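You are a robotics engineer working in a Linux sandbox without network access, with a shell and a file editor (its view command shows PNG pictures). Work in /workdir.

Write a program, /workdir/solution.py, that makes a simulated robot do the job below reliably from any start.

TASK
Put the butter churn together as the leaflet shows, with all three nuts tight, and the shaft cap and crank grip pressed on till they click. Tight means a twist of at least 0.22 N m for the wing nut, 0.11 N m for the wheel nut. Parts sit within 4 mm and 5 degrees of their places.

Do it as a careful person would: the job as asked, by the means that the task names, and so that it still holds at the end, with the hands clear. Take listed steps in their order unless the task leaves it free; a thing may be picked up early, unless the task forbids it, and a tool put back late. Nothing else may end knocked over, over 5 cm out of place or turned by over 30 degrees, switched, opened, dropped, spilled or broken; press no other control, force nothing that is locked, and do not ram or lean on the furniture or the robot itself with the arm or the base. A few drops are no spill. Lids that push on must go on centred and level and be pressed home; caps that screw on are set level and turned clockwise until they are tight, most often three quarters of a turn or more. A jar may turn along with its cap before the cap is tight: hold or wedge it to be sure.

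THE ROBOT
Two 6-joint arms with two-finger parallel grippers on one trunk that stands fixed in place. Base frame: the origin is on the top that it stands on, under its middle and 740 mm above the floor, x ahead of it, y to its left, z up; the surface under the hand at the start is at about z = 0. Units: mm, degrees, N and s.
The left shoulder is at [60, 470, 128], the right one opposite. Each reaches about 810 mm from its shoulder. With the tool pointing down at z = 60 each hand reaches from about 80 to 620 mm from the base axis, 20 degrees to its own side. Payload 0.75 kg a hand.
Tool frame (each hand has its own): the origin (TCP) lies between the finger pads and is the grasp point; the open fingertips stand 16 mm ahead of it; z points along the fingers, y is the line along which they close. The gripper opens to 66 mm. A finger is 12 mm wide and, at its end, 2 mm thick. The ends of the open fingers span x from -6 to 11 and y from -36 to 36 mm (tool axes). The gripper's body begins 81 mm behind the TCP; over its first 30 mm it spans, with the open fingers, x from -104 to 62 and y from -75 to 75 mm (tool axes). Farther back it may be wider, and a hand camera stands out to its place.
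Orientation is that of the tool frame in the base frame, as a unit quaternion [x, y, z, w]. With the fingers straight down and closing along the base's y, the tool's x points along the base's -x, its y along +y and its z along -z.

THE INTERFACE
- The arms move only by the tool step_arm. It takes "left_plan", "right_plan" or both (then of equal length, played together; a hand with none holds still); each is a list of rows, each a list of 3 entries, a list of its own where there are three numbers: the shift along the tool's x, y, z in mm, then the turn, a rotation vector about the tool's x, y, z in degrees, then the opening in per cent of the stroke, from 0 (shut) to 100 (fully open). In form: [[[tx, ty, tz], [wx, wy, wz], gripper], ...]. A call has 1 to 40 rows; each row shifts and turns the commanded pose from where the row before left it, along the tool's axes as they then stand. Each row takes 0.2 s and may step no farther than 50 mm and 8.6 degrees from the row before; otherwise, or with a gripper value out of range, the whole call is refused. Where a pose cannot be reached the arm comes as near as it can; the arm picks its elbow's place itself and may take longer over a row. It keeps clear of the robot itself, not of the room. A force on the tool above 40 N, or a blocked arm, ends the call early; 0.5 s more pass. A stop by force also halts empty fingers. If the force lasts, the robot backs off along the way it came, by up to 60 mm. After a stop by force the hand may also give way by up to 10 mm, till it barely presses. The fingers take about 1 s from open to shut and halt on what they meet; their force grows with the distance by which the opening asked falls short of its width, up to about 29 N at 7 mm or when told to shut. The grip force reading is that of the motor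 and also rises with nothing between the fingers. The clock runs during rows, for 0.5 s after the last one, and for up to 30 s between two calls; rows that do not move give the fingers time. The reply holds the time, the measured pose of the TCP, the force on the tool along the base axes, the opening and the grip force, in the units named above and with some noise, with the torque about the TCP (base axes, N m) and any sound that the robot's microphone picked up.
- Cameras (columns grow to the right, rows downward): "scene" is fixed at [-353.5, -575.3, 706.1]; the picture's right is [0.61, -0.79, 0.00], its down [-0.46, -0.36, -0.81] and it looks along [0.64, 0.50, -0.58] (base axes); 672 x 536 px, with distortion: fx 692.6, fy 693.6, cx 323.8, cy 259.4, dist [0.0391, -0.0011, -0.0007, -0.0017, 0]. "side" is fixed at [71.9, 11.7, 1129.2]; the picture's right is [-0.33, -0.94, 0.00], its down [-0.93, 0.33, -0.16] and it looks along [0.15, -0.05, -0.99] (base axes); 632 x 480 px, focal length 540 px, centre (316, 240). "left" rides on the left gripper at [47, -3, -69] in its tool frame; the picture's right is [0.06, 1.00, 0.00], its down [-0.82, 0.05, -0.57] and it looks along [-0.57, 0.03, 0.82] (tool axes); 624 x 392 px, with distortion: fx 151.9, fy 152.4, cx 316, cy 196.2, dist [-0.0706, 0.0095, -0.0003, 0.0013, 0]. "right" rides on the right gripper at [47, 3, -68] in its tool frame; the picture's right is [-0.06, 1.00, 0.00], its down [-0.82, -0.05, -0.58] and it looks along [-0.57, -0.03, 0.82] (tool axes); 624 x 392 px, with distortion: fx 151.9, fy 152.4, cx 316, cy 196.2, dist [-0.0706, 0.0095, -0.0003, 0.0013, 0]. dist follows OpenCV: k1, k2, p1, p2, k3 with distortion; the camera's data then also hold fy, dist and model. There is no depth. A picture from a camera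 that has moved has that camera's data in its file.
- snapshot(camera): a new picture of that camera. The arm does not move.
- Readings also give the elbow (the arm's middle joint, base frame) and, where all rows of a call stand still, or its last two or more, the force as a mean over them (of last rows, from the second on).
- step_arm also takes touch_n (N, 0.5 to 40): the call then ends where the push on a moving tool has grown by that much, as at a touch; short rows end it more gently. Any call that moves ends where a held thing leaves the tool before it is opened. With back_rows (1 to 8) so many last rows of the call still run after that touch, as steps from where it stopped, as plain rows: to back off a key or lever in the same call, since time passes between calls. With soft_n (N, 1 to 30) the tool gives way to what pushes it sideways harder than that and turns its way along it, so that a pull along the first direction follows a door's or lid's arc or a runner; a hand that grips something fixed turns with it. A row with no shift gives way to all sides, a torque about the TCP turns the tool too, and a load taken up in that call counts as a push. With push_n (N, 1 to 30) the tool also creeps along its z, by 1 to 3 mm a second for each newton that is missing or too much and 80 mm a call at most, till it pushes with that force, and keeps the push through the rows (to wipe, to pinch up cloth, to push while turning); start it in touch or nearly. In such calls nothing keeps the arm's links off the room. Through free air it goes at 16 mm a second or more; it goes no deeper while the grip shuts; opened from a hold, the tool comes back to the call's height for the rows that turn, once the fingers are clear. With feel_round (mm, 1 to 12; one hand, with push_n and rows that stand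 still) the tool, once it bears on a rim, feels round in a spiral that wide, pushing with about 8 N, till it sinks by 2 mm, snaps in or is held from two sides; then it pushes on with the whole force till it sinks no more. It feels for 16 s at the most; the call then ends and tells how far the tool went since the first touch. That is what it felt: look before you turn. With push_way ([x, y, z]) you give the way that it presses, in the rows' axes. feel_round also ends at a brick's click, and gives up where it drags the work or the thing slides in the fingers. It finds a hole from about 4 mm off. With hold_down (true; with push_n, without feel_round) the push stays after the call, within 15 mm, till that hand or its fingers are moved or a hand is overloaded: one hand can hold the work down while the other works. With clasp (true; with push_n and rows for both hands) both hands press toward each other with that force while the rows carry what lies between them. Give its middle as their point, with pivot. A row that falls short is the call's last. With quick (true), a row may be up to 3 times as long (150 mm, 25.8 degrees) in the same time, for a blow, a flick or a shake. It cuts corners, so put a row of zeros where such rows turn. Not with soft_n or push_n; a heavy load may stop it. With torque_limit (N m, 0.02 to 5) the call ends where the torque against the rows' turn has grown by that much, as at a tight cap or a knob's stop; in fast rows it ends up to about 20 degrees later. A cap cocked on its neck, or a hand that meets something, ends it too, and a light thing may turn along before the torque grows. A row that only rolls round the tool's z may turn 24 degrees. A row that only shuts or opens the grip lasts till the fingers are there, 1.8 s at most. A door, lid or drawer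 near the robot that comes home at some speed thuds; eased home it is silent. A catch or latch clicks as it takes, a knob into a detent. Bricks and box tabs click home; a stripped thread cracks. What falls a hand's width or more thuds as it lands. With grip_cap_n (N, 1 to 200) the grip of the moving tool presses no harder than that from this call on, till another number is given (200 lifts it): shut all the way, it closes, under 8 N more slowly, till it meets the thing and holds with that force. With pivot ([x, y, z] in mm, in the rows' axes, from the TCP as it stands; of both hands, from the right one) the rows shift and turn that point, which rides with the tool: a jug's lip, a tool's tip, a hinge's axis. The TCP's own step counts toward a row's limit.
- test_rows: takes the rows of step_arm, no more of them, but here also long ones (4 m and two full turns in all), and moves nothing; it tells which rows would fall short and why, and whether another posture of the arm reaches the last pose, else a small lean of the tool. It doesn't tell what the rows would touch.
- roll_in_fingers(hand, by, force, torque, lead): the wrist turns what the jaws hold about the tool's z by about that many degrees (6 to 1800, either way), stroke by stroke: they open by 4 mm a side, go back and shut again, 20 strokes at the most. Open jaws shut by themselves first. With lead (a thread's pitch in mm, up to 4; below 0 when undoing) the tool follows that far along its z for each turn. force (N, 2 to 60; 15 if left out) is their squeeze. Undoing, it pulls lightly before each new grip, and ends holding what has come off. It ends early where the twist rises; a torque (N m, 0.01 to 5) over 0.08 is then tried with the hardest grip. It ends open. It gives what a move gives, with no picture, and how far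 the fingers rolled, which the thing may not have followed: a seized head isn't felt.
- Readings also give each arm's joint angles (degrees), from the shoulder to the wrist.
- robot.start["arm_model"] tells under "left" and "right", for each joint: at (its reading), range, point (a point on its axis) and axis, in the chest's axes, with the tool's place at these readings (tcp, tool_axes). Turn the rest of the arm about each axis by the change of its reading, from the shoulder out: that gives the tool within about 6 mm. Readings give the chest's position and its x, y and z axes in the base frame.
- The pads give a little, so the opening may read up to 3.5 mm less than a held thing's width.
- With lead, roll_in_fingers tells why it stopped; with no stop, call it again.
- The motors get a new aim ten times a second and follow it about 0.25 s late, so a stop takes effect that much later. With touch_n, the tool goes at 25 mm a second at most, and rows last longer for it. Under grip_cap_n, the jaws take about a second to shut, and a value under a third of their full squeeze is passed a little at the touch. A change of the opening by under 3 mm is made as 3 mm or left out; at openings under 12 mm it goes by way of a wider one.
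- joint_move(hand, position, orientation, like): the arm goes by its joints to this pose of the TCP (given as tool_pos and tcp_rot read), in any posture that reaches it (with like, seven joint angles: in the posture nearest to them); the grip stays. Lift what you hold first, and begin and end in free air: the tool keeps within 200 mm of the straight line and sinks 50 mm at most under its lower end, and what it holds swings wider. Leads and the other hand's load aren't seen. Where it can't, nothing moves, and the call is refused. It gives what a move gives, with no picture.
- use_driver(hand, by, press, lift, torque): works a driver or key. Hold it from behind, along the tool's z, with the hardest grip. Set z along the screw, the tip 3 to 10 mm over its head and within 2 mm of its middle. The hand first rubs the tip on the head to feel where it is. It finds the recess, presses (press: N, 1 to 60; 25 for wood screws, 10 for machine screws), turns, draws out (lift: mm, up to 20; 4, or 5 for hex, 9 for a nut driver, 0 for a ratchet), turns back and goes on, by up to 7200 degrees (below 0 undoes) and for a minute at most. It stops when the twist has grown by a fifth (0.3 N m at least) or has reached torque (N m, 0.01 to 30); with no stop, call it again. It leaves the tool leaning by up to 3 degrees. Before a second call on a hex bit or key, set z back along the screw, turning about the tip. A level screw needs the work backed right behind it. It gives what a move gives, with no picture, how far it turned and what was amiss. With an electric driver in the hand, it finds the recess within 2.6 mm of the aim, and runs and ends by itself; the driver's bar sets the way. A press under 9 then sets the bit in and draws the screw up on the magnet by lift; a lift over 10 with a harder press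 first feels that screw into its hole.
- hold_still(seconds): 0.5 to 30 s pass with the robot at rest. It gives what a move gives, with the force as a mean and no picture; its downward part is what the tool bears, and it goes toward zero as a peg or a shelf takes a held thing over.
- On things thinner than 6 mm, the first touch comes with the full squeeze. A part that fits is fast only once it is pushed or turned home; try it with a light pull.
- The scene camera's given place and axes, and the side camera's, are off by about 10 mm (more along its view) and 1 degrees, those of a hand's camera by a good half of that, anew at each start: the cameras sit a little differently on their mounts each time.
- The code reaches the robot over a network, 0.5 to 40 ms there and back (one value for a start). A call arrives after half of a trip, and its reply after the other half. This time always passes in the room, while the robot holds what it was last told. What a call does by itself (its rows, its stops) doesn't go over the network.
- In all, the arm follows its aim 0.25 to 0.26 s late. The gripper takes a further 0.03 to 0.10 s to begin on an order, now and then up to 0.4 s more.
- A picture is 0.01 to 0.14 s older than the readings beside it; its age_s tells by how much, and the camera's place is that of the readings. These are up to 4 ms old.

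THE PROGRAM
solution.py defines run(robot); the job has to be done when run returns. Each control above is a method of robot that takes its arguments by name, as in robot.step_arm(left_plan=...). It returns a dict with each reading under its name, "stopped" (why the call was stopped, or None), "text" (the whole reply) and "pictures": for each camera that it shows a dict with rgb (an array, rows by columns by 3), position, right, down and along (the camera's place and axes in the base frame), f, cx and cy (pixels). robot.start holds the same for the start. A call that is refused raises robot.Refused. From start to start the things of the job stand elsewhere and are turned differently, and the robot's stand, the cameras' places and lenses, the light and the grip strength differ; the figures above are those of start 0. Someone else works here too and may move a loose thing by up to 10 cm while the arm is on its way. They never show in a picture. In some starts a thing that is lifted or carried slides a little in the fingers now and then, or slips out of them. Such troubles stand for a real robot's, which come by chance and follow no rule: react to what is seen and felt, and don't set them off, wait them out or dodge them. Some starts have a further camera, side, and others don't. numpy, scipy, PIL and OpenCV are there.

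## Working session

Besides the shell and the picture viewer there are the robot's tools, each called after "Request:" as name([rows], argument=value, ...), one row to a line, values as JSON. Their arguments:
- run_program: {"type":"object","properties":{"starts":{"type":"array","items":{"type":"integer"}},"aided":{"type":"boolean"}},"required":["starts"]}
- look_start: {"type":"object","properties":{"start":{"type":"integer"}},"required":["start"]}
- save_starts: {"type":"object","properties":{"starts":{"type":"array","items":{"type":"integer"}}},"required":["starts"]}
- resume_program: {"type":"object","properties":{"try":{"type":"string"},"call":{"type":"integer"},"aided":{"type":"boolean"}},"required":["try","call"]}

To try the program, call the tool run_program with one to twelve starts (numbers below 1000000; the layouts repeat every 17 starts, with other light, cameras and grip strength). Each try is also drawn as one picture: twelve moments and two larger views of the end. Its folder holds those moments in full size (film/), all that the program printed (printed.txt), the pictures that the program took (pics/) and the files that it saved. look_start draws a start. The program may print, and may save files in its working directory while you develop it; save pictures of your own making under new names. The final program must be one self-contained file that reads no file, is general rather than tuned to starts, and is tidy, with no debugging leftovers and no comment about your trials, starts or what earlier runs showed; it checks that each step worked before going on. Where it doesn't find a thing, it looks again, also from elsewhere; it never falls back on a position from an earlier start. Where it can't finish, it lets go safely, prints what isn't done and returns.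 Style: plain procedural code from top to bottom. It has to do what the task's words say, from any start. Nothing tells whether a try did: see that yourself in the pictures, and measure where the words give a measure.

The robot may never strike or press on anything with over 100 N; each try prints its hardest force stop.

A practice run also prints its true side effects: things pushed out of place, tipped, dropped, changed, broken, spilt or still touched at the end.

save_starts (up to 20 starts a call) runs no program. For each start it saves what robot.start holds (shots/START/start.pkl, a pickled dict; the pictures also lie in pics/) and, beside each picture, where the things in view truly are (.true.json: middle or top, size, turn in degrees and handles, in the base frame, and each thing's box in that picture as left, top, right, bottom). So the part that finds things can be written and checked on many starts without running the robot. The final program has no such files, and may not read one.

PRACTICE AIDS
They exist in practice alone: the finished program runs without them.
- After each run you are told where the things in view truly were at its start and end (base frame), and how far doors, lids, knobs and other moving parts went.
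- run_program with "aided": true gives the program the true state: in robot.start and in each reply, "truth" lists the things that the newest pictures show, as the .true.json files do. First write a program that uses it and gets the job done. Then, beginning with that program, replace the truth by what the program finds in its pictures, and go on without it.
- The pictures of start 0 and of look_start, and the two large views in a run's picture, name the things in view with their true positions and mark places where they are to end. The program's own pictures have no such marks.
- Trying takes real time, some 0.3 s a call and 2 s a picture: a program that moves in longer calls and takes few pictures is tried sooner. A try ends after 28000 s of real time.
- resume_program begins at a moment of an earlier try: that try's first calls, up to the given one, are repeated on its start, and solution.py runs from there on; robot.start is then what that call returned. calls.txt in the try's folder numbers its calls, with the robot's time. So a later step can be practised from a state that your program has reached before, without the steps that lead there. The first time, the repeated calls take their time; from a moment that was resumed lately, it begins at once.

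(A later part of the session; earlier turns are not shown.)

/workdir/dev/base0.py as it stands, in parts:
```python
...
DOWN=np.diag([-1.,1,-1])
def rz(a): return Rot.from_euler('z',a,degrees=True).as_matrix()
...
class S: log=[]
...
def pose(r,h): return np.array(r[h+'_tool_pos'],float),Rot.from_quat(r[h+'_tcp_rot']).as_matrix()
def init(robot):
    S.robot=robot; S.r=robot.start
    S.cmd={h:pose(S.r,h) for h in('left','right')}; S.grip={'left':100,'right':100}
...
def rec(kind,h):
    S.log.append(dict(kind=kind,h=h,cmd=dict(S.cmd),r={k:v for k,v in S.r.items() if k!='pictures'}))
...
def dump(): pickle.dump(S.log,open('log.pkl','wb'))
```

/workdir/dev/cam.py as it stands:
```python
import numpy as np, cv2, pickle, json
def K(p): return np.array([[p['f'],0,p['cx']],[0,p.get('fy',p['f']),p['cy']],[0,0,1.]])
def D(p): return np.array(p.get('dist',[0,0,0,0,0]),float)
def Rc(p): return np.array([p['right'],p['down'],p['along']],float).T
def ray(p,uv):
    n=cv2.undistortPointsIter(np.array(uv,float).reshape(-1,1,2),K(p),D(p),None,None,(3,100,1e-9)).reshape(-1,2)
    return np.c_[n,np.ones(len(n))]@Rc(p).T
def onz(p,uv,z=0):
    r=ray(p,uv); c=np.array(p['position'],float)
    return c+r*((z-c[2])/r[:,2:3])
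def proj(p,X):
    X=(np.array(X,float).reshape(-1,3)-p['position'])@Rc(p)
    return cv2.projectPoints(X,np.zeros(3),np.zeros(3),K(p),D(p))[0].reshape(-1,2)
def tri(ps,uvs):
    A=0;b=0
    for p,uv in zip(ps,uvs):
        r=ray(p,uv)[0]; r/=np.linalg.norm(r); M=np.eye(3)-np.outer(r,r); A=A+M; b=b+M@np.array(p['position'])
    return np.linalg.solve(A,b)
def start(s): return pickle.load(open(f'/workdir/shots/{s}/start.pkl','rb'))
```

Request:
run_program(starts=[0,5,7], aided=true)

```text
start 0: the program ran to its end; ended at 183 s after 148 calls; force stops 0; side effects: none; picture: runs/004_start0/film.png
truly, at the start (base frame, mm): churn base middle [366.0, 4.0, 74.0], turned -93.0 degrees; churn jar middle [367.0, 247.0, 56.0], turned -88.0 degrees; churn shaft middle [450.0, 180.0, 83.0], turned -90.0 degrees; churn paddle middle [484.0, 286.0, 15.0], turned -94.0 degrees; churn paddle middle [241.0, 400.0, 15.0], turned 36.0 degrees; seal ring middle [211.0, 155.0, 7.0], turned 3.0 degrees; churn lid middle [405.0, -249.0, 28.0], turned -103.0 degrees; small pinion middle [361.0, -447.0, 8.0], turned 126.0 degrees; spacer bush middle [532.0, -290.0, 6.0], turned 29.0 degrees; crank wheel middle [112.0, -107.0, 14.0], turned -29.0 degrees; cork stopper middle [478.0, 54.0, 13.0], turned -3.0 degrees; wing nut middle [475.0, 111.0, 8.0], turned 164.0 degrees; wing nut middle [178.0, -346.0, 8.0], turned 129.0 degrees; shaft cap middle [256.0, -29.0, 8.0], turned -74.0 degrees; wheel nut middle [349.0, -382.0, 11.0], turned 96.0 degrees; crank grip middle [409.0, 146.0, 10.0], turned -95.0 degrees
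truly, at the end (base frame, mm): churn base middle [366.0, 4.0, 74.0], turned -93.0 degrees; churn jar middle [367.0, 247.0, 56.0], turned -88.0 degrees; churn shaft middle [450.0, 180.0, 83.0], turned -90.0 degrees; churn paddle middle [484.0, 286.0, 15.0], turned -94.0 degrees; churn paddle middle [241.0, 400.0, 15.0], turned 36.0 degrees; seal ring middle [211.0, 155.0, 7.0], turned 3.0 degrees; churn lid middle [405.0, -249.0, 28.0], turned -103.0 degrees; small pinion middle [361.0, -447.0, 8.0], turned 126.0 degrees; spacer bush middle [532.0, -290.0, 6.0], turned 29.0 degrees; crank wheel middle [112.0, -107.0, 14.0], turned -29.0 degrees; cork stopper middle [478.0, 54.0, 13.0], turned -3.0 degrees; wing nut middle [475.0, 111.0, 8.0], turned 164.0 degrees; wing nut middle [178.0, -346.0, 8.0], turned 129.0 degrees; shaft cap middle [256.0, -29.0, 8.0], turned -74.0 degrees; wheel nut middle [349.0, -382.0, 11.0], turned 96.0 degrees; crank grip middle [409.0, 146.0, 10.0], turned -95.0 degrees

start 5: the program ran to its end; ended at 181 s after 148 calls; force stops 0; side effects: none; picture: runs/004_start5/film.png
truly, at the start (base frame, mm): churn base middle [290.0, 0.0, 74.0], turned -81.0 degrees; churn jar middle [99.0, 176.0, 56.0], turned -91.0 degrees; churn shaft middle [350.0, 180.0, 83.0], turned -90.0 degrees; churn paddle middle [301.0, 447.0, 15.0], turned 84.0 degrees; churn paddle middle [543.0, 333.0, 15.0], turned -63.0 degrees; seal ring middle [329.0, 291.0, 7.0], turned 174.0 degrees; churn lid middle [35.0, -187.0, 28.0], turned -101.0 degrees; small pinion middle [312.0, -444.0, 8.0], turned 159.0 degrees; spacer bush middle [377.0, -438.0, 6.0], turned -175.0 degrees; crank wheel middle [308.0, -291.0, 14.0], turned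 164.0 degrees; cork stopper middle [418.0, -37.0, 13.0], turned -137.0 degrees; wing nut middle [369.0, -204.0, 8.0], turned -95.0 degrees; wing nut middle [175.0, -162.0, 8.0], turned -156.0 degrees; shaft cap middle [115.0, -50.0, 8.0], turned 108.0 degrees; wheel nut middle [416.0, -173.0, 11.0], turned -54.0 degrees; crank grip middle [175.0, -74.0, 10.0], turned -76.0 degrees
truly, at the end (base frame, mm): churn base middle [290.0, 0.0, 74.0], turned -81.0 degrees; churn jar middle [99.0, 176.0, 56.0], turned -91.0 degrees; churn shaft middle [350.0, 180.0, 83.0], turned -90.0 degrees; churn paddle middle [301.0, 447.0, 15.0], turned 84.0 degrees; churn paddle middle [543.0, 333.0, 15.0], turned -63.0 degrees; seal ring middle [329.0, 291.0, 7.0], turned 174.0 degrees; churn lid middle [35.0, -187.0, 28.0], turned -101.0 degrees; small pinion middle [312.0, -444.0, 8.0], turned 159.0 degrees; spacer bush middle [377.0, -438.0, 6.0], turned -175.0 degrees; crank wheel middle [308.0, -291.0, 14.0], turned 164.0 degrees; cork stopper middle [418.0, -37.0, 13.0], turned -137.0 degrees; wing nut middle [369.0, -204.0, 8.0], turned -95.0 degrees; wing nut middle [175.0, -162.0, 8.0], turned -156.0 degrees; shaft cap middle [115.0, -50.0, 8.0], turned 108.0 degrees; wheel nut middle [416.0, -173.0, 11.0], turned -54.0 degrees; crank grip middle [175.0, -74.0, 10.0], turned -76.0 degrees

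start 7: the program ran to its end; ended at 181 s after 148 calls; force stops 0; side effects: none; picture: runs/004_start7/film.png
truly, at the start (base frame, mm): churn base middle [425.0, 88.0, 74.0], turned 84.0 degrees; churn jar middle [230.0, 272.0, 56.0], turned 76.0 degrees; churn shaft middle [450.0, 230.0, 83.0], turned -90.0 degrees; churn paddle middle [541.0, 269.0, 15.0], turned -12.0 degrees; churn paddle middle [484.0, 417.0, 15.0], turned 143.0 degrees; seal ring middle [312.0, 461.0, 7.0], turned -87.0 degrees; churn lid middle [353.0, -148.0, 28.0], turned -86.0 degrees; small pinion middle [241.0, -258.0, 8.0], turned -143.0 degrees; spacer bush middle [395.0, -311.0, 6.0], turned 108.0 degrees; crank wheel middle [288.0, -360.0, 14.0], turned -169.0 degrees; cork stopper middle [285.0, 22.0, 13.0], turned -16.0 degrees; wing nut middle [502.0, -81.0, 8.0], turned -168.0 degrees; wing nut middle [463.0, -203.0, 8.0], turned 175.0 degrees; shaft cap middle [306.0, 100.0, 8.0], turned -34.0 degrees; wheel nut middle [542.0, -311.0, 11.0], turned 43.0 degrees; crank grip middle [152.0, -26.0, 10.0], turned -67.0 degrees
truly, at the end (base frame, mm): churn base middle [425.0, 88.0, 74.0], turned 84.0 degrees; churn jar middle [230.0, 272.0, 56.0], turned 76.0 degrees; churn shaft middle [450.0, 230.0, 83.0], turned -90.0 degrees; churn paddle middle [541.0, 269.0, 15.0], turned -12.0 degrees; churn paddle middle [484.0, 417.0, 15.0], turned 143.0 degrees; seal ring middle [312.0, 461.0, 7.0], turned -87.0 degrees; churn lid middle [353.0, -148.0, 28.0], turned -86.0 degrees; small pinion middle [241.0, -258.0, 8.0], turned -143.0 degrees; spacer bush middle [395.0, -311.0, 6.0], turned 108.0 degrees; crank wheel middle [288.0, -360.0, 14.0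], turned -169.0 degrees; cork stopper middle [285.0, 22.0, 13.0], turned -16.0 degrees; wing nut middle [502.0, -81.0, 8.0], turned -168.0 degrees; wing nut middle [463.0, -203.0, 8.0], turned 175.0 degrees; shaft cap middle [306.0, 100.0, 8.0], turned -34.0 degrees; wheel nut middle [542.0, -311.0, 11.0], turned 43.0 degrees; crank grip middle [152.0, -26.0, 10.0], turned -67.0 degrees
```

```bash
cd /workdir; ls runs/
```

```text
002_start0
003_start0
004_start0
004_start5
004_start7
```

```bash
cd /workdir; cat > dev/mont.py <<'E'
import sys,cv2,numpy as np
def mont(ims,cols=3,out='/tmp/m.png',scale=1):
    ims=[cv2.resize(i,None,fx=scale,fy=scale,interpolation=cv2.INTER_CUBIC if scale>1 else cv2.INTER_AREA) if scale!=1 else i for i in ims]
    h=max(i.shape[0] for i in ims); w=max(i.shape[1] for i in ims)
    W=np.zeros((h*((len(ims)+cols-1)//cols),w*min(cols,len(ims)),3),np.uint8)
    for k,i in enumerate(ims):
        if i.ndim==2: i=np.dstack([i]*3)
        W[h*(k//cols):h*(k//cols)+i.shape[0],w*(k%cols):w*(k%cols)+i.shape[1]]=i
    cv2.imwrite(out,W[...,::-1])
E
python3 -c "
import sys; sys.path.insert(0,'dev')
from cam import *; from mont import *
I=[]
for s,ks in((5,(1,40)),(7,(4,44))):
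  L=[e for e in pickle.load(open(f'runs/004_start{s}/log.pkl','rb')) if e['kind']=='snap']
  I+=[L[k]['pic']['rgb'] for k in ks]
print(L[4]['truth'][:2] if isinstance(L[4]['truth'],list) else L[4]['truth'])
mont(I,2)
"
```

```text
[{'name': 'churn base', 'centre': [425.0, 88.0, 74.0], 'size': [190.0, 130.0, 148.0], 'yaw': 84.0, 'tilt': 0, 'foot_top_z': [0.0, 148.0]}, {'name': 'churn jar', 'centre': [230.0, 272.0, 56.0], 'size': [104.0, 104.0, 112.0], 'yaw': 76.0, 'tilt': 0, 'foot_top_z': [0.0, 112.0]}]
```

View /tmp/m.png

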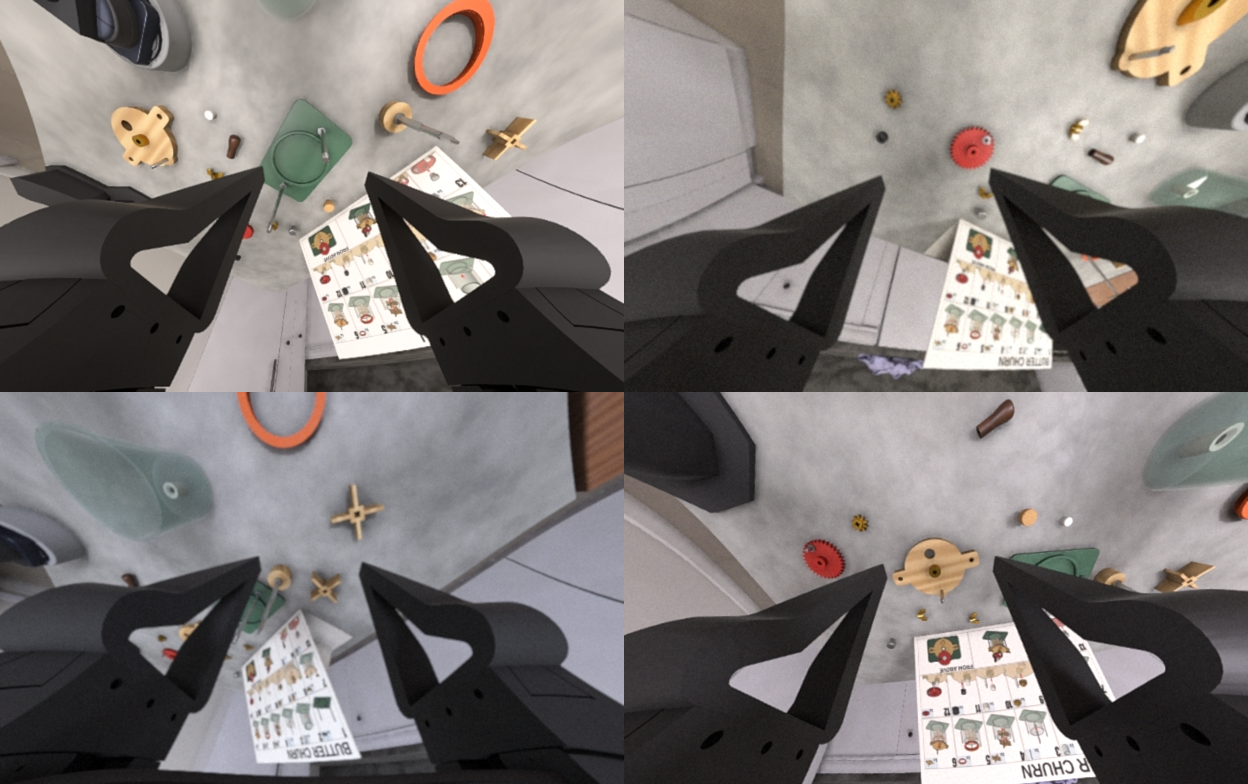

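```bash
cd /workdir; cat > dev/t1.py <<'E'
import sys; sys.path.insert(0,'dev')
from cam import *; from mont import *
def ortho(p,x0=-100,x1=700,y0=-700,y1=700,k=2.):
    X,Y=np.meshgrid(np.arange(x1,x0,-k),np.arange(y1,y0,-k),indexing='ij')
    P=np.stack([X,Y,0*X],-1).reshape(-1,3)
    c=(P-p['position'])@Rc(p)
    ok=(c[:,2]>0)&(np.hypot(c[:,0],c[:,1])<2.9*c[:,2])
    uv=proj(p,P).astype('f4'); uv[~ok]=-10
    uv=uv.reshape(*X.shape,2)
    return cv2.remap(p['rgb'],uv[...,0],uv[...,1],cv2.INTER_LINEAR)
L=[e for e in pickle.load(open('runs/004_start7/log.pkl','rb')) if e['kind']=='snap']
print([('box' in t) for t in L[4]['truth']])
I=[]
for k in (4,5,44,72):
    o=ortho(L[k]['pic']); g=np.log(o.astype('f4').mean(2)+5)
    b=cv2.GaussianBlur(g,(0,0),1)-cv2.GaussianBlur(g,(0,0),8)
    I+=[o,np.clip(128+b*2000,0,255).astype('u1')]
mont(I,2)
E
python3 dev/t1.py
```

```text
[False, False, False, False, False, False, False, False, False, False, False, False, False, False, False, False]
```

View /tmp/m.png

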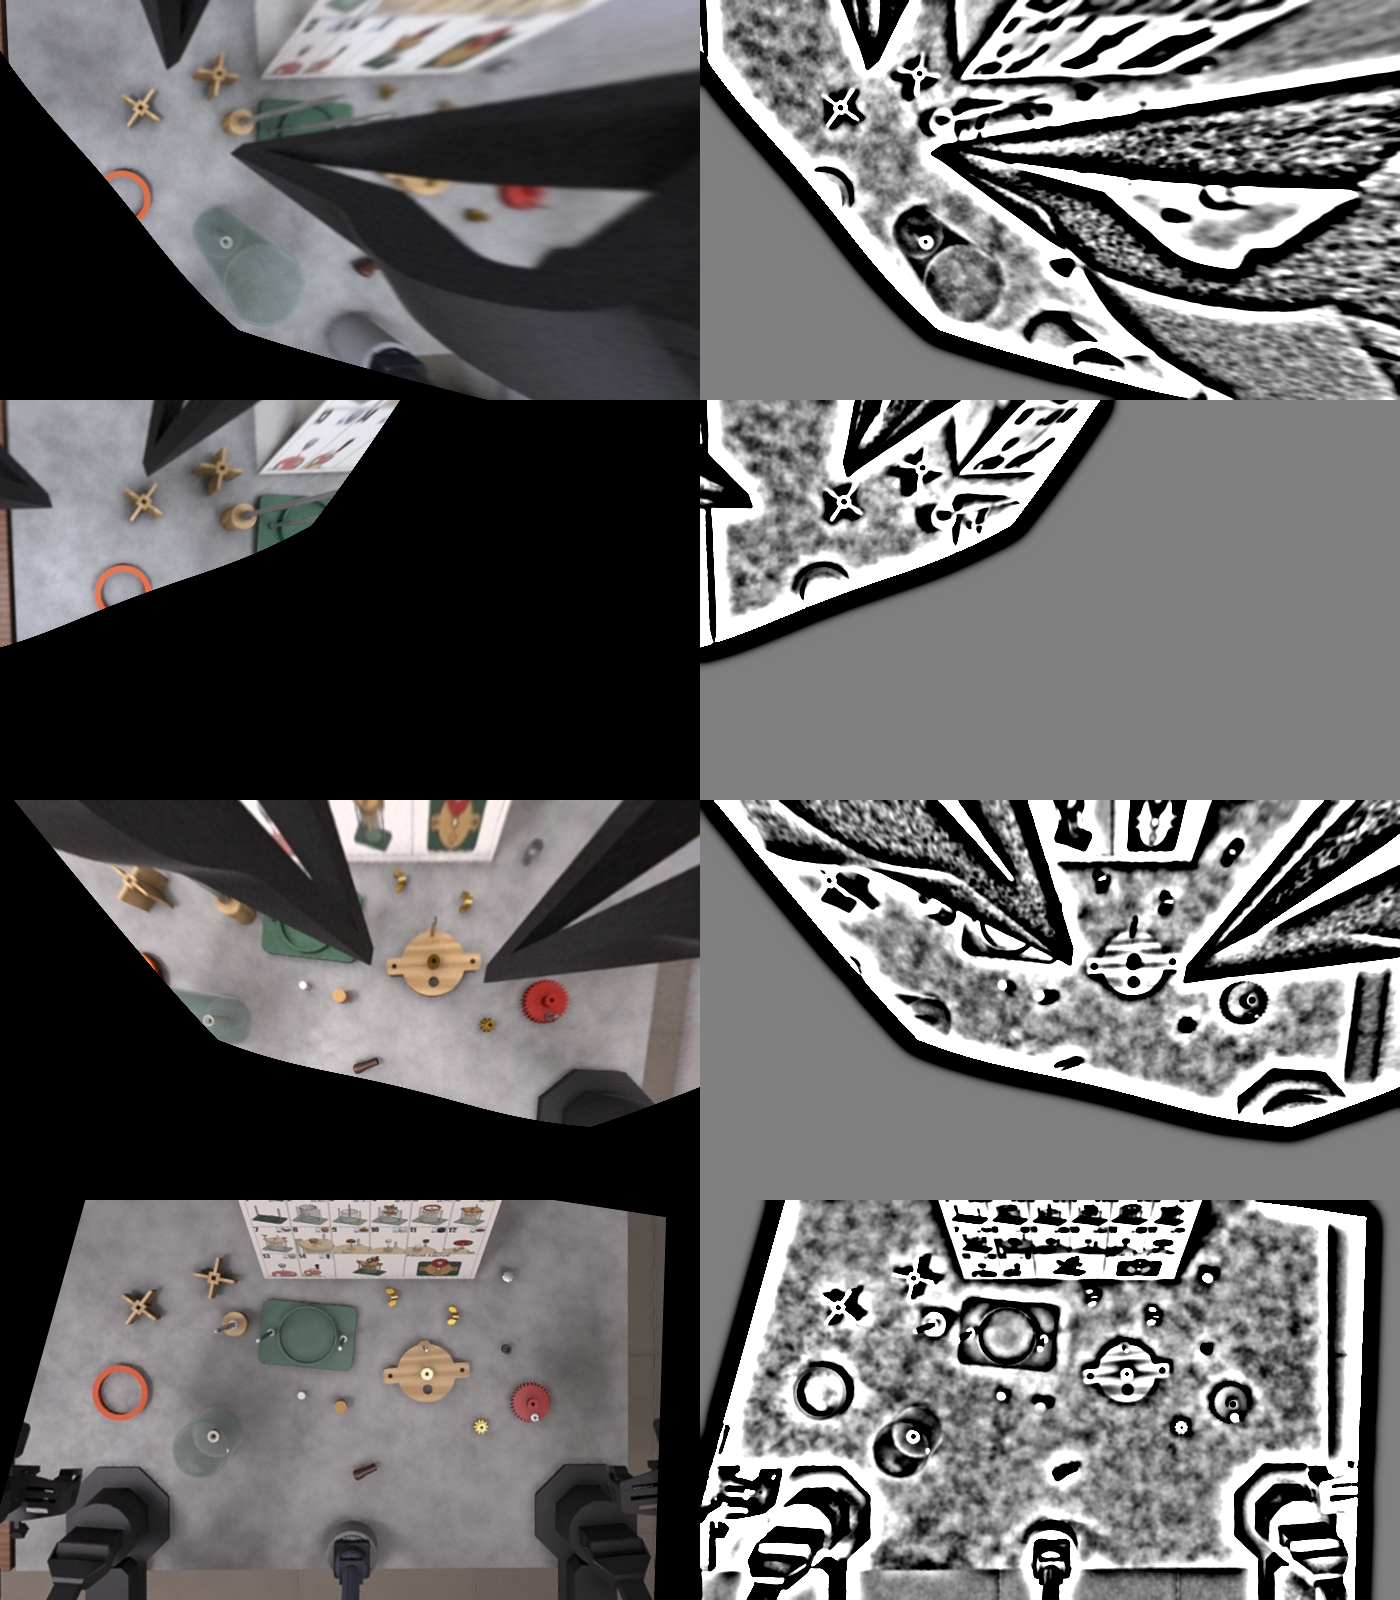

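```bash
cd /workdir; cat > dev/sfm.py <<'E'
import sys,time; sys.path.insert(0,'/workdir/dev')
import numpy as np, cv2, pickle
from scipy.spatial.transform import Rotation as Rot
from scipy.optimize import least_squares
import scipy.sparse as sp, scipy.sparse.linalg as spl
from mont import mont
np.set_printoptions(precision=2,suppress=True,linewidth=200)
def rotv(w): return cv2.Rodrigues(np.asarray(w,float))[0]
def logr(R): return Rot.from_matrix(R).as_rotvec()
def lens(p):
    return np.r_[p['f'],p.get('fy',p['f']),p['cx'],p['cy'],np.array(p.get('dist',[0]*5),float)]
def cam2pix(L,c):
    z=np.maximum(c[...,2],1e-3); x=c[...,0]/z; y=c[...,1]/z
    x=np.clip(x,-4,4); y=np.clip(y,-4,4)
    r=x*x+y*y; k=1+r*(L[4]+r*(L[5]+r*L[8]))
    return np.stack([L[0]*(x*k+2*L[6]*x*y+L[7]*(r+2*x*x))+L[2],L[1]*(y*k+L[6]*(r+2*y*y)+2*L[7]*x*y)+L[3]],-1)
def pix2cam(L,uv):
    K=np.array([[L[0],0,L[2]],[0,L[1],L[3]],[0,0,1]])
    n=cv2.undistortPointsIter(np.array(uv,float).reshape(-1,1,2),K,L[4:],None,None,(3,60,1e-9)).reshape(-1,2)
    return np.c_[n,np.ones(len(n))]
def orth(M):
    u,_,v=np.linalg.svd(M); return u@v
def view(p):
    R=orth(np.array([p['right'],p['down'],p['along']],float).T); c=np.array(p['position'],float)
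    return dict(rgb=p['rgb'],L=lens(p),R=R,c=c,R0=R.copy(),c0=c.copy())
def proj(v,X): return cv2pix(v,X)
def cv2pix(v,X): return cam2pix(v['L'],(X-v['c'])@v['R'])
def onz(v,uv,z=0):
    r=pix2cam(v['L'],uv)@v['R'].T
    return v['c']+r*((z-v['c'][2])/r[:,2:])
X0,X1,Y0,Y1,PX=-40,720,-620,720,2.
GX,GY=np.meshgrid(np.arange(X0,X1,PX),np.arange(Y0,Y1,PX),indexing='ij')
GRID=np.stack([GX,GY,0*GX],-1).astype('f4')
def nblur(a,m,s): return cv2.GaussianBlur(a*m,(0,0),s)/(cv2.GaussianBlur(m,(0,0),s)+1e-4)
def table_mask(v):
    g=np.log(cv2.GaussianBlur(v['rgb'].astype('f4'),(0,0),1.)+4)
    lum=g.mean(2); ch=g-lum[...,None]
    uv=proj(v,GRID[40:260:4,60:-100:4].reshape(-1,3)); H,W=lum.shape
    ok=(uv[:,0]>0)&(uv[:,0]<W-1)&(uv[:,1]>0)&(uv[:,1]<H-1); uv=uv[ok].astype(int)
    l=lum[uv[:,1],uv[:,0]]; c=ch[uv[:,1],uv[:,0]]; b=l>np.percentile(l,90)-0.7
    l0=np.median(l[b]); c0=np.median(c[b],0)
    gr=np.hypot(cv2.Sobel(lum,5,1,0),cv2.Sobel(lum,5,0,1))/8
    m=(abs(lum-l0)<0.6)&(np.linalg.norm(ch-c0,axis=2)<0.06)&(gr<0.022)
    m=cv2.erode(m.astype('u1'),np.ones((5,5),'u1'))
    m=cv2.morphologyEx(m,cv2.MORPH_OPEN,np.ones((7,7),'u1'))
    v['lum']=np.log(v['rgb'].astype('f4').mean(2)+4); v['mask']=m.astype('f4')
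def ortho(v):
    c=(GRID-v['c'].astype('f4'))@v['R'].astype('f4')
    uv=cam2pix(v['L'].astype('f4'),c)
    d=np.linalg.norm(c,axis=-1)
    ok=(c[...,2]>0.3*d)&(v['c'][2]>0.4*d)
    uv[~ok]=-10
    a=cv2.remap(v['lum'],uv[...,0],uv[...,1],cv2.INTER_LINEAR)
    m=(cv2.remap(v['mask'],uv[...,0],uv[...,1],cv2.INTER_LINEAR)>0.99).astype('f4')
    b=(nblur(a,m,1.0)-nblur(a,m,5))*m
    res=np.hypot(*np.gradient(uv[...,0]))*np.hypot(*np.gradient(uv[...,1]))
    return np.clip(b,-.04,.04),m,np.minimum(res,2.)*m
def match(v,o,M,Mm,half,srch,stride,minc=0.5):
    b,m,_=o; out=[]; n=2*half+1
    cm=cv2.blur(m*Mm,(n,n))
    for i in range(0,b.shape[0],stride):
        for j in range(0,b.shape[1],stride):
            if min(i,j)<half+srch or i+half+srch>=b.shape[0] or j+half+srch>=b.shape[1] or cm[i,j]<0.7: continue
            T=M[i-half:i+half+1,j-half:j+half+1]; A=b[i-half-srch:i+half+srch+1,j-half-srch:j+half+srch+1]
            tm=Mm[i-half:i+half+1,j-half:j+half+1]; am=m[i-half-srch:i+half+srch+1,j-half-srch:j+half+srch+1]
            num=cv2.matchTemplate(A,T,cv2.TM_CCORR)
            r=num/np.sqrt(np.maximum(cv2.matchTemplate(A*A,tm,cv2.TM_CCORR),1e-4)*np.maximum(cv2.matchTemplate(am,T*T,cv2.TM_CCORR),1e-4))
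            r[cv2.matchTemplate(am,tm,cv2.TM_CCORR)<0.4*n*n]=0
            a,c=np.unravel_index(r.argmax(),r.shape)
            if r[a,c]<minc or not(0<a<2*srch and 0<c<2*srch): continue
            da=0.5*(r[a-1,c]-r[a+1,c])/(r[a-1,c]+r[a+1,c]-2*r[a,c]); dc=0.5*(r[a,c-1]-r[a,c+1])/(r[a,c-1]+r[a,c+1]-2*r[a,c])
            out.append([i,j,X0+PX*(i+a-srch+da),Y0+PX*(j+c-srch+dc),r[a,c]])
    out=np.array(out).reshape(-1,5)
    return out[:,:2].astype(int),proj(v,np.c_[out[:,2:4],0*out[:,0]]),out[:,4]
def solve_pose(v,ij,uv,scale):
    P=GRID[ij[:,0],ij[:,1]].astype(float); rays=pix2cam(v['L'],uv)
    def f(x):
        R=rotv(x[:3]/57.3)@v['R0']; c=v['c0']+x[3:]; r=rays@R.T
        return np.r_[((c-r*(c[2]/r[:,2:]))-P)[:,:2].ravel(),x[:3]/5*scale/2,x[3:]/10*scale/2]
    x=np.r_[logr(v['R']@v['R0'].T)*57.3,v['c']-v['c0']]
    for s in(scale*4,scale): x=least_squares(f,x,loss='cauchy',f_scale=s).x
    v['R']=rotv(x[:3]/57.3)@v['R0']; v['c']=v['c0']+x[3:]
    e=np.linalg.norm(f(x)[:-6].reshape(-1,2),axis=1); return e
def bundle(V):
    ids={}; 
    for v in V:
        v['id']=np.array([ids.setdefault(tuple(k),len(ids)) for k in v['ij']],int); v['rays']=pix2cam(v['L'],v['uv']) if len(v['uv']) else np.zeros((0,3))
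    P=np.array([GRID[k][:2] for k in ids],float); n=len(V)
    for it in range(8):
        rows=[];cols=[];vals=[];res=[];k=0;E=[]
        for a,v in enumerate(V):
            r=v['rays']@v['R'].T; t=-v['c'][2]/r[:,2]; X=v['c']+r*t[:,None]; e=X[:,:2]-P[v['id']]; E.append(e)
            w=1/np.sqrt(1+(e**2).sum(1)/0.6**2)/0.5
            A=np.zeros((len(r),2,3)); A[:,0,0]=A[:,1,1]=1; A[:,:,2]=-r[:,:2]/r[:,2:]
            d=X-v['c']; J=np.concatenate([np.cross(d[:,None,:],A)/57.3,A,-np.tile(np.eye(2),(len(r),1,1))],2)*w[:,None,None]
            C=np.c_[np.tile(np.arange(6)+6*a,(len(r),1)),6*n+2*v['id'],6*n+2*v['id']+1]
            rows.append(np.repeat(k+np.arange(2*len(r)),8)); cols.append(np.repeat(C,2,0).ravel()); vals.append(J.ravel()); res.append((e*w[:,None]).ravel()); k+=2*len(r)
            pw=np.r_[[1/30]*3,[1/20]*3]
            rows.append(k+np.arange(6)); cols.append(6*a+np.arange(6)); vals.append(pw); res.append(pw*np.r_[logr(v['R']@v['R0'].T)*57.3,v['c']-v['c0']]); k+=6
        J=sp.csr_matrix((np.concatenate(vals),(np.concatenate(rows),np.concatenate(cols))))
        dx=-spl.spsolve((J.T@J+1e-6*sp.eye(J.shape[1])).tocsc(),J.T@np.concatenate(res))
        for a,v in enumerate(V): v['R']=rotv(dx[6*a:6*a+3]/57.3)@v['R']; v['c']=v['c']+dx[6*a+3:6*a+6]
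        P+=dx[6*n:].reshape(-1,2)
    return np.median(np.linalg.norm(np.concatenate(E),axis=1))
def mosaic(V):
    s=sum(v['o'][0]*v['o'][2] for v in V); w=sum(v['o'][2] for v in V); return s,w
def run(path,lead=None):
    L=[e for e in pickle.load(open(path+'/log.pkl','rb')) if e['kind']=='snap']
    V=[]
    for e in L:
        v=view(e['pic']); v['h']=e['h']; v['r']=e['r']; v['truth']=e['truth']; v['cmd']=e['cmd']; table_mask(v); V.append(v)
    side=V[-1]; side['o']=ortho(side); M,Mm=side['o'][:2]; good=[]
    last={}
    for v in V[:-1]:
        v['good']=False
        if v['h'] in last and lead:
            u=last[v['h']]; v['R']=v['R0']@u['R0'].T@u['R']; v['c']=v['c0']+v['R0']@u['R0'].T@(u['c']-u['c0'])
        for half,srch,sc in((20,22,3),(16,8,1.5),(14,3,1)):
            ij,uv,q=match(v,ortho(v),M,Mm,half,srch,14)
            if len(ij)<8: break
            e=solve_pose(v,ij,uv,sc)
        else: v['good']=(e<2).sum()>12 and np.median(e)<2
        if v['good']: good.append(v); last[v['h']]=v
        else: v['R']=v['R0'].copy(); v['c']=v['c0'].copy()
    print('good',len(good),'of',len(V)-1)
    good.append(side)
    for it in range(3):
        for v in good: v['o']=ortho(v)
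        s,w=mosaic(good)
        for v in good:
            w1=w-v['o'][2]; Mm=(w1>0.3).astype('f4'); M=(s-v['o'][0]*v['o'][2])/(w1+1e-3)*Mm
            v['ij'],v['uv'],q=match(v,v['o'],M,Mm,12,4,12)
        print('ba',bundle(good))
    for v in good: v.pop('o'); v.pop('lum'); v.pop('mask')
    pickle.dump(good,open(path+'/sfm.pkl','wb'))
    cv2.imwrite('/tmp/mos.png',np.clip(128+s/(w+1e-3)*3000,0,255).astype('u1'))
if __name__=='__main__':
    for p in sys.argv[1:]:
        t=time.time(); run(p); print(time.time()-t)
E
python3 dev/sfm.py runs/004_start7 runs/004_start5 runs/004_start0
```

```text
good 72 of 72
ba 0.4057952477152624
ba 0.5163850098582051
ba 0.45413020764799344
54.503777265548706
good 72 of 72
ba 0.41638675549124143
ba 0.504061118041894
ba 0.45799391071037177
48.7126350402832
good 72 of 72
ba 0.4152789324813837
ba 0.4984971299496174
ba 0.4422941470969375
75.27079463005066
```

```bash
cd /workdir; cat > dev/arm.py <<'E'
import numpy as np
from scipy.spatial.transform import Rotation as Rot
SH={'left':np.array([60.2,470,128.1]),'right':np.array([60.2,-470,128.1])}
def RX(a): c,s=np.cos(a),np.sin(a); return np.array([[1,0,0],[0,c,-s],[0,s,c]])
def RY(a): c,s=np.cos(a),np.sin(a); return np.array([[c,0,s],[0,1,0],[-s,0,c]])
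def RZ(a): c,s=np.cos(a),np.sin(a); return np.array([[c,-s,0],[s,c,0],[0,0,1]])
TOOL=np.array([[0,0,1.],[0,1,0],[-1,0,0]])
def q6(h,q):
    "reading -> radians, right-handed: waist about z, shoulder y, elbow y, roll x, pitch y, roll x"
    s=-1 if h=='left' else 1
    return np.radians([s*q[0],q[1],q[3]-90,s*q[4],q[5],s*q[6]])
def fk(h,q,full=False):
    R0=RZ(q[0]);R1=R0@RY(q[1]);R2=R1@RY(q[2]);R3=R2@RX(q[3]);R4=R3@RY(q[4]);R5=R4@RX(q[5])
    s=SH[h];e=s+R1@[59.55,0,300];w=e+300*R2[:,0];p=w+199.8*R4[:,0]
    if full: return p,R5@TOOL,np.array([[0,0,1],R0[:,1],R0[:,1],R2[:,0],R3[:,1],R4[:,0]]),np.array([s,s,e,w,w,w])
    return p,R5@TOOL
def ik(h,p,R):
    w=p-199.8*R[:,2]-SH[h]; q0=np.arctan2(w[1],w[0]); r=np.hypot(w[0],w[1]); d=np.hypot(r,w[2]); a=np.hypot(59.55,300)
    A=np.arccos(np.clip((a*a+d*d-9e4)/(2*a*d),-1,1)); B=np.arccos(np.clip((a*a+9e4-d*d)/(600*a),-1,1)); o=np.arctan2(59.55,300)
    q1=np.arctan2(r,w[2])-A-o; q2=np.pi/2-B+o
    M=(RZ(q0)@RY(q1+q2)).T@R@TOOL.T
    return np.array([q0,q1,q2,np.arctan2(M[1,0],-M[2,0]),np.arccos(M[0,0]),np.arctan2(M[0,1],M[0,2])])
E
cat > dev/an1.py <<'E'
import sys; sys.path.insert(0,'dev')
from sfm import *; from arm import *
for s in (7,):
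  V=pickle.load(open(f'runs/004_start{s}/sfm.pkl','rb'))
  for h in('left','right'):
    for v in [v for v in V if v['h']==h][:14]:
        p=np.array(v['r'][h+'_tool_pos']); R=Rot.from_quat(v['r'][h+'_tcp_rot']).as_matrix()
        q=ik(h,p,R); qc=ik(h,*v['cmd'][h])
        Re=v['R']@v['R0'].T
        pt=v['c']+Re@(p-v['c0'])
        print(h[0],np.degrees(q).round(0),'dq',np.degrees(q-q6(h,v['r'][h+'_joint angles'])).round(1),'lag',np.degrees(q-qc).round(2),'w',(RZ(-q[0])@logr(Re)*57.3).round(1),'tcp',(RZ(-q[0])@(pt-p)).round(1),len(v['uv']))
E
python3 dev/an1.py
```

```text
l [  4. -18.  23.  -5.  66.  -2.] dq [ 0.  -0.   0.   0.   0.1 -0.1] lag [ 0.86  0.05  0.33 -1.27  0.44  0.83] w [ 0.4 -0.4 -2.2] tcp [ -16.4 -119.7  -64.2] 131
l [-63.  17. -24.   0.  97. -14.] dq [-0.1 -0.1  0.2 -0.  -0.2 -0.1] lag [-0.02 -0.68  0.91  0.18 -0.09 -0.29] w [-1.1 -0.4 -2.7] tcp [ 34.8   4.  -70.7] 229
l [-10.  -6.   8.  -1.  89.  46.] dq [ 0.  -0.1  0.1 -0.1  0.   0.1] lag [ 0.25 -0.65  0.75 -0.76 -0.22  0.24] w [-0.7 -0.4 -2.6] tcp [   8.8 -115.6  -69.8] 177
l [-36. -23.  27.  -1.  67.  10.] dq [ 0.  -0.  -0.1 -0.   0.  -0. ] lag [ 0.72 -0.27  0.28 -0.83  0.    1.  ] w [ 0.  -0.3 -2.3] tcp [ 60.2 -61.8 -61.8] 219
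l [-14.   6.  -4.  -1.  89.  39.] dq [ 0.  -0.1  0.1 -0.1 -0.1 -0.1] lag [ 0.41 -0.24  0.91 -0.89 -0.47  0.19] w [-0.8 -0.3 -2.6] tcp [   1.8 -107.8  -66.2] 155
l [  3.   5.  -2.  -1.  87. -14.] dq [ 0.  -0.  -0.  -0.1  0.  -0. ] lag [ 0.43  0.63  0.2  -1.08 -0.36  1.34] w [-0.8 -0.  -2.5] tcp [ -33.1 -118.9  -63.4] 127
l [-10.   9. -16.  -0.  96.  -1.] dq [-0.  -0.   0.1  0.  -0.1 -0. ] lag [ 0.74 -0.83  1.61 -1.15 -0.51  0.07] w [-0.8 -0.2 -2.7] tcp [  -9.  -106.   -76.3] 158
l [-61.  11. -18.   0.  98. -50.] dq [ 0.   0.  -0.1  0.   0.1 -0.1] lag [-0.24 -0.86  1.36  0.13 -0.32 -0.22] w [-1.2 -0.3 -2.7] tcp [ 37.3   4.2 -75.2] 243
l [-47.  23. -32.   0.  99. -30.] dq [ 0.  -0.   0.1  0.  -0.1 -0.1] lag [-0.18 -0.25  0.67  0.02 -0.25 -0.47] w [-1.1 -0.2 -2.7] tcp [ 21.2 -31.2 -70.3] 217
l [-12. -25.  22.  -1.  76. -47.] dq [-0.  -0.1  0.1  0.1 -0.  -0.1] lag [ 0.27 -0.44  0.46 -0.89  0.01  0.31] w [-0.1 -0.1 -2.4] tcp [ 22.  -96.6 -73. ] 166
l [-51.  20. -23.  -0.  94.  27.] dq [-0.  -0.1  0.1 -0.  -0.  -0. ] lag [ 0.15 -0.69  1.12 -0.22 -0.48 -0.37] w [-0.9 -0.4 -2.6] tcp [ 30.  -31.2 -65.2] 110
l [-32.  -7.  13.  -1.  84. -39.] dq [-0.1 -0.   0.1  0.1  0.  -0.1] lag [ 0.21  0.19  0.17 -0.55 -0.18  0.89] w [-1.1 -0.2 -2.5] tcp [ 42.  -63.  -62.8] 186
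l [-43.  -5.   6. -14.  67. -16.] dq [-0.  -0.1 -0.  -0.1  0.1 -0. ] lag [ 0.53 -0.48  0.85 -0.31  0.1   0.34] w [ 0.  -0.8 -2.3] tcp [ 39.4 -32.2 -70.1] 147
l [-2. -0. -0. -1. 91. 66.] dq [-0.  -0.   0.  -0.1 -0.  -0. ] lag [ 0.55 -0.3   1.18 -1.25 -0.51  0.75] w [-0.7 -0.5 -2.6] tcp [ -17.1 -128.2  -70.8] 168
r [38. -1.  6.  2. 80. 38.] dq [ 0.  -0.   0.1 -0.  -0.   0.1] lag [-0.29 -0.69  0.92  0.09  0.08 -0.1 ] w [ 3.7 -0.6  1.8] tcp [ 37.3  49.8 -70.3] 124
r [  9.  10. -17.   1.  98. -27.] dq [-0.1 -0.   0.1  0.  -0.  -0.1] lag [-0.24 -0.12  0.42  0.84  0.3  -0.13] w [ 4.2 -0.1  2.5] tcp [-12.4 113.6 -82. ] 185
r [22. -6.  4.  0. 93. 48.] dq [ 0.1  0.  -0.  -0.1  0.   0.1] lag [-0.59  0.05  0.02  0.39  0.08 -0.48] w [ 4.1 -0.5  2.3] tcp [ 27.5  79.1 -82.1] 127
r [ 60.  15. -18.  -0.  75.  32.] dq [ 0.  -0.1  0.   0.   0.   0.1] lag [-0.02 -0.37  0.33 -0.39  0.58  0.44] w [ 2.9 -0.4  2.2] tcp [ 20.8   1.5 -73.1] 119
r [ 22. -19.  23.   0.  86. -11.] dq [ 0.  -0.1  0.1  0.  -0.1  0. ] lag [ 0.02 -0.05  0.01  0.44 -0.23 -0.03] w [ 4.1 -0.3  1.9] tcp [ 47.6  92.9 -72.1] 167
r [ 24. -14.   9.   0.  94.  63.] dq [-0.  -0.   0.1 -0.1 -0.   0. ] lag [-0.58 -0.8   0.97  0.25 -0.25 -0.29] w [ 4.  -0.5  2.4] tcp [ 37.1  73.8 -84.6] 131
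r [ 37. -18.  16. -12.  86.  90.] dq [ 0.  -0.   0.1 -0.1 -0.1  0.1] lag [-0.45 -0.06 -0.01  0.27 -0.33 -0.48] w [ 3.5 -0.   2.2] tcp [ 47.1  54.2 -80.8] 109
r [ 53. -12.  12.  -0.  90.  39.] dq [ 0.  -0.   0.1 -0.  -0.1  0.1] lag [-0.01 -0.59  0.7  -0.32 -0.11  0.69] w [ 4.  -0.5  2.1] tcp [ 63.8  19.5 -78.1] 197
r [58.  9. -8. -0. 90. 68.] dq [ 0.1 -0.1  0.  -0.1 -0.   0.1] lag [-0.18 -0.31  0.72 -0.41 -0.1  -0.15] w [ 3.9 -0.4  2.1] tcp [ 33.3   1.2 -73.6] 175
r [ 45. -26.  24.  -0.  76.  12.] dq [ 0.   0.1  0.  -0.  -0.   0.1] lag [ 0.3   0.01 -0.22 -0.21  0.06  0.4 ] w [ 3.2 -0.4  2.2] tcp [ 72.5  41.6 -76.3] 204
r [63. -0. -2. -1. 92. 86.] dq [ 0.1 -0.   0.2 -0.1 -0.1  0.1] lag [ 0.08 -0.5   0.95 -0.83 -0.45 -0.17] w [ 3.8 -0.4  2.3] tcp [ 41.3  -8.9 -80.1] 215
r [ 38. -19.  24.   0.  85.  63.] dq [ 0.1 -0.  -0.  -0.   0.1  0.1] lag [ 0.46  0.11  0.06  0.09 -0.1   0.3 ] w [ 4.  -0.5  1.8] tcp [ 61.4  47.2 -71.1] 146
r [ 44.  -3.   0. -15.  87. -14.] dq [-0.  -0.   0.1  0.1 -0.2  0.1] lag [-0.31 -0.68  0.8   0.26  0.08  0.5 ] w [3.8 0.5 2.2] tcp [ 45.   57.4 -84.6] 167
r [ 61. -16.  11.  -1.  95.   1.] dq [-0.  -0.  -0.1  0.  -0.   0.1] lag [-0.1   0.05 -0.33 -0.79  0.08  0.09] w [ 4.  -0.3  2.4] tcp [ 73.7  11.  -84.4] 218
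```

```bash
cd /workdir; cat > dev/an2.py <<'E'
import sys; sys.path.insert(0,'dev')
from sfm import *; from arm import *
def load(path):
  V=[v for v in pickle.load(open(path+'/sfm.pkl','rb')) if v['h']!='side']
  for v in V:
    h=v['h']; p=np.array(v['r'][h+'_tool_pos']); R=Rot.from_quat(v['r'][h+'_tcp_rot']).as_matrix(); v['p'],v['Rt']=p,R
  mount={}
  for h in('left','right'):
    W=[v for v in V if v['h']==h]
    if not W: continue
    Rm=orth(sum(v['Rt'].T@v['R0'] for v in W)); 
    for v in W: v['Rt']=v['R0']@Rm.T
    cm=np.mean([v['Rt'].T@(v['c0']-v['p']) for v in W],0); mount[h]=Rm,cm
    for v in W:
        v['q']=ik(h,v['p'],v['Rt']); v['qc']=ik(h,*v['cmd'][h])
        p,R,ax,pt=fk(h,v['q'],True)
        coms=[(1,0.9,(pt[1]+pt[2])/2),(2,0.6,pt[2]*0.55+pt[3]*0.45),(4,0.9,pt[3]+90*R[:,2]),(5,0.1,p-90*R[:,2]-70*R[:,0])]
        v['tau']=np.array([sum(ax[j]@np.cross((c-pt[j])/1000,[0,0,-9.81*m]) for k,m,c in coms if k>=j) for j in range(6)])
  return V,mount
def model(v,y,mount,opt):
    h=v['h']; q=v['q']+np.radians(y[:6]); k=12
    if 'g' in opt: q=q+np.radians(y[k:k+6]*v['tau'])
    k+=6
    if 'b' in opt: q=q+np.radians(y[k:k+6]*np.tanh(np.degrees(v['q']-v['qc'])/0.3))
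    k+=6
    if 's' in opt: q=q+np.radians(y[k:k+6]*np.tanh(v['tau']/0.1))
    k+=6
    if 'l' in opt: q=q+np.radians(y[k:k+6]*(v['q']-[0,0,0,0,np.pi/2,0]))
    k+=6
    p,R=fk(h,q)
    if 'w' in opt: p=p+y[k:k+3]; p=SH[h]+rotv(np.r_[y[k+3:k+5],0]/57.3)@(p-SH[h]); R=rotv(np.r_[y[k+3:k+5],0]/57.3)@R
    Rm,cm=mount[h]
    return R@rotv(y[6:9]/57.3)@Rm,p+R@(cm+y[9:12])
NP=41
def fit(V,mount,opt):
    def f(x,pr=True):
        G=RZ(x[0]/57.3); out=[]
        for v in V:
            R,c=model(v,x[4:4+NP] if v['h']=='left' else x[4+NP:],mount,opt)
            out.append(np.r_[RZ(-v['q'][0])@logr(G@v['R']@R.T)*57.3/0.2,RZ(-v['q'][0])@(G@v['c']*x[1]+[x[2],x[3],0]-c)])
        if not pr: return np.array(out)*[.2,.2,.2,1,1,1]
        return np.r_[np.ravel(out),x[4:]/np.tile(np.r_[[3]*6,[.6]*3,[6]*3,[3]*24,[3]*3,1,1],2)]
    x=np.zeros(4+2*NP); x[1]=np.mean([v['c0'][2]/v['c'][2] for v in V])
    x=least_squares(f,x,loss='soft_l1').x
    return x,f(x,False)
if __name__=='__main__':
 for s in (7,5,0):
  V,mount=load(f'runs/004_start{s}')
  for opt in ('','g','gb','gs','gl','gw'):
    x,e=fit(V,mount,opt)
    print(s,opt,'rms',np.sqrt((e**2).mean(0)),'med',np.median(abs(e),0))
    if opt in('g',):
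      for y in(x[4:4+NP],x[4+NP:]): print('   off',y[:6],'cam',y[6:12],'g',y[12:18])
E
time python3 dev/an2.py
```

```text
7  rms [0.12 0.09 0.05 0.59 0.39 0.37] med [0.07 0.07 0.03 0.36 0.28 0.22]
7 g rms [0.12 0.09 0.05 0.55 0.39 0.38] med [0.07 0.06 0.04 0.33 0.31 0.25]
   off [ 0.44 -0.12  0.13 -1.09 -0.04  3.  ] cam [-0.13  0.2   0.06  1.05  4.01 -3.75] g [ 0.   -0.01 -0.08  0.76  0.31  0.14]
   off [-1.46 -0.08  0.88  3.94 -0.33 -3.43] cam [-0.25 -0.05 -0.1  -1.33  1.41  2.56] g [ 0.   -0.01 -0.14 -0.18  0.13 -0.73]
7 gb rms [0.09 0.09 0.05 0.54 0.4  0.39] med [0.06 0.06 0.03 0.28 0.28 0.27]
7 gs rms [0.11 0.09 0.05 0.55 0.4  0.38] med [0.06 0.06 0.03 0.33 0.32 0.25]
7 gl rms [0.12 0.09 0.05 0.46 0.38 0.36] med [0.07 0.07 0.03 0.29 0.26 0.2 ]
7 gw rms [0.05 0.07 0.04 0.38 0.34 0.26] med [0.03 0.04 0.03 0.27 0.19 0.15]
5  rms [0.07 0.1  0.04 0.36 0.38 0.34] med [0.05 0.06 0.03 0.23 0.19 0.23]
5 g rms [0.07 0.1  0.04 0.35 0.38 0.33] med [0.05 0.06 0.03 0.22 0.19 0.24]
   off [ 0.5   0.13 -0.13 -0.39 -1.32 -0.44] cam [-0.48 -0.24 -0.02  2.16 -0.1  -3.62] g [-0.    0.    0.05 -0.55 -0.2  -0.5 ]
   off [ 0.48  0.3  -0.61 -0.85 -2.44 -2.64] cam [-0.44 -0.11 -0.1   0.8   2.86 -0.08] g [-0.   -0.    0.15 -0.31 -0.42 -0.69]
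5 gb rms [0.06 0.1  0.04 0.35 0.37 0.32] med [0.04 0.06 0.03 0.2  0.21 0.22]
5 gs rms [0.07 0.09 0.04 0.36 0.39 0.33] med [0.05 0.06 0.03 0.22 0.19 0.24]
5 gl rms [0.07 0.09 0.04 0.35 0.38 0.32] med [0.05 0.06 0.03 0.2  0.21 0.24]
5 gw rms [0.05 0.07 0.04 0.34 0.39 0.26] med [0.03 0.04 0.03 0.21 0.2  0.14]
0  rms [0.06 0.1  0.05 0.76 0.44 0.63] med [0.03 0.06 0.03 0.55 0.22 0.46]
0 g rms [0.06 0.1  0.05 0.75 0.43 0.58] med [0.04 0.06 0.03 0.5  0.22 0.45]
   off [-1.21 -0.33  0.46  0.22 -2.48 -3.76] cam [ 0.26  0.13 -0.07 -0.39 -2.78  1.86] g [ 0.    0.02 -0.04 -0.09  0.06 -0.27]
   off [-2.44 -0.3   2.08  3.92  2.02 -1.91] cam [-0.13  0.14 -0.04 -8.95 -4.39  9.63] g [ 0.   -0.03 -0.34  0.18  0.31 -0.41]
0 gb rms [0.06 0.1  0.05 0.69 0.43 0.59] med [0.03 0.06 0.03 0.5  0.21 0.43]
0 gs rms [0.06 0.09 0.05 0.77 0.43 0.58] med [0.03 0.06 0.03 0.53 0.23 0.45]
0 gl rms [0.06 0.1  0.05 0.55 0.4  0.55] med [0.03 0.06 0.03 0.34 0.19 0.45]
0 gw rms [0.06 0.08 0.05 0.43 0.39 0.28] med [0.03 0.04 0.03 0.24 0.2  0.16]
real	8m1.601s
user	8m41.650s
sys	0m0.551s
```

```bash
cd /workdir; cat dev/base0.py dev/arm.py > solution.py; cat >> solution.py <<'E'
def goq(h,qs,still=0,**k):
    rw=[];c=S.cmd[h]
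    for q in qs:
        n=fk(h,q); rw+=rows(*c,*n,S.grip[h],45,8); c=n
    rw+=[[[0,0,0],[0,0,0],S.grip[h]]]*still
    S.r=S.robot.step_arm(**{h+'_plan':rw},**k); S.cmd[h]=c; rec('goq',h)
def lag(h): return np.degrees(ik(h,*pose(S.r,h))-ik(h,*S.cmd[h]))
def run(robot):
    init(robot); h='left'
    print(pose(S.r,h))
    S.r=robot.hold_still(seconds=1); print(pose(S.r,h)[0])
    goq(h,[],still=2); print(pose(S.r,h)[0],lag(h))
    p=np.array([330,250,230.]); R=rz(-30)@DOWN
    S.r=robot.joint_move(hand=h,position=list(p),orientation=list(Rot.from_matrix(R).as_quat())); S.cmd[h]=(p,R); print(S.r['text'][-200:],lag(h))
    q0=ik(h,p,R)
    for j in range(6):
        out=[]
        for d in (0.3,0.6,0.9,1.2,1.5,1.2,0.9,0.6,0.3,0,-0.3,-0.6,-0.9,-1.2,-1.5,0):
            q=q0.copy(); q[j]+=np.radians(d); goq(h,[q]); out.append(np.degrees(ik(h,*pose(S.r,h))-q0)[j])
        print(j,np.array(out),lag(h))
    for j in range(6):
        q=q0.copy(); q[j]+=np.radians(5); goq(h,[q]); o=[lag(h)[j]]
        for t in (0.5,0.5,1,3):
            S.r=robot.hold_still(seconds=t); o.append(lag(h)[j])
        goq(h,[q0]); o.append(lag(h)[j])
        for t in (0.5,0.5,1,3):
            S.r=robot.hold_still(seconds=t); o.append(lag(h)[j])
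        print(j,np.array(o))
    print(robot.test_rows(left_plan=[[[-300,0,0],[0,0,0],100]])['text'])
    dump()
E
```

```text
(no output)
```

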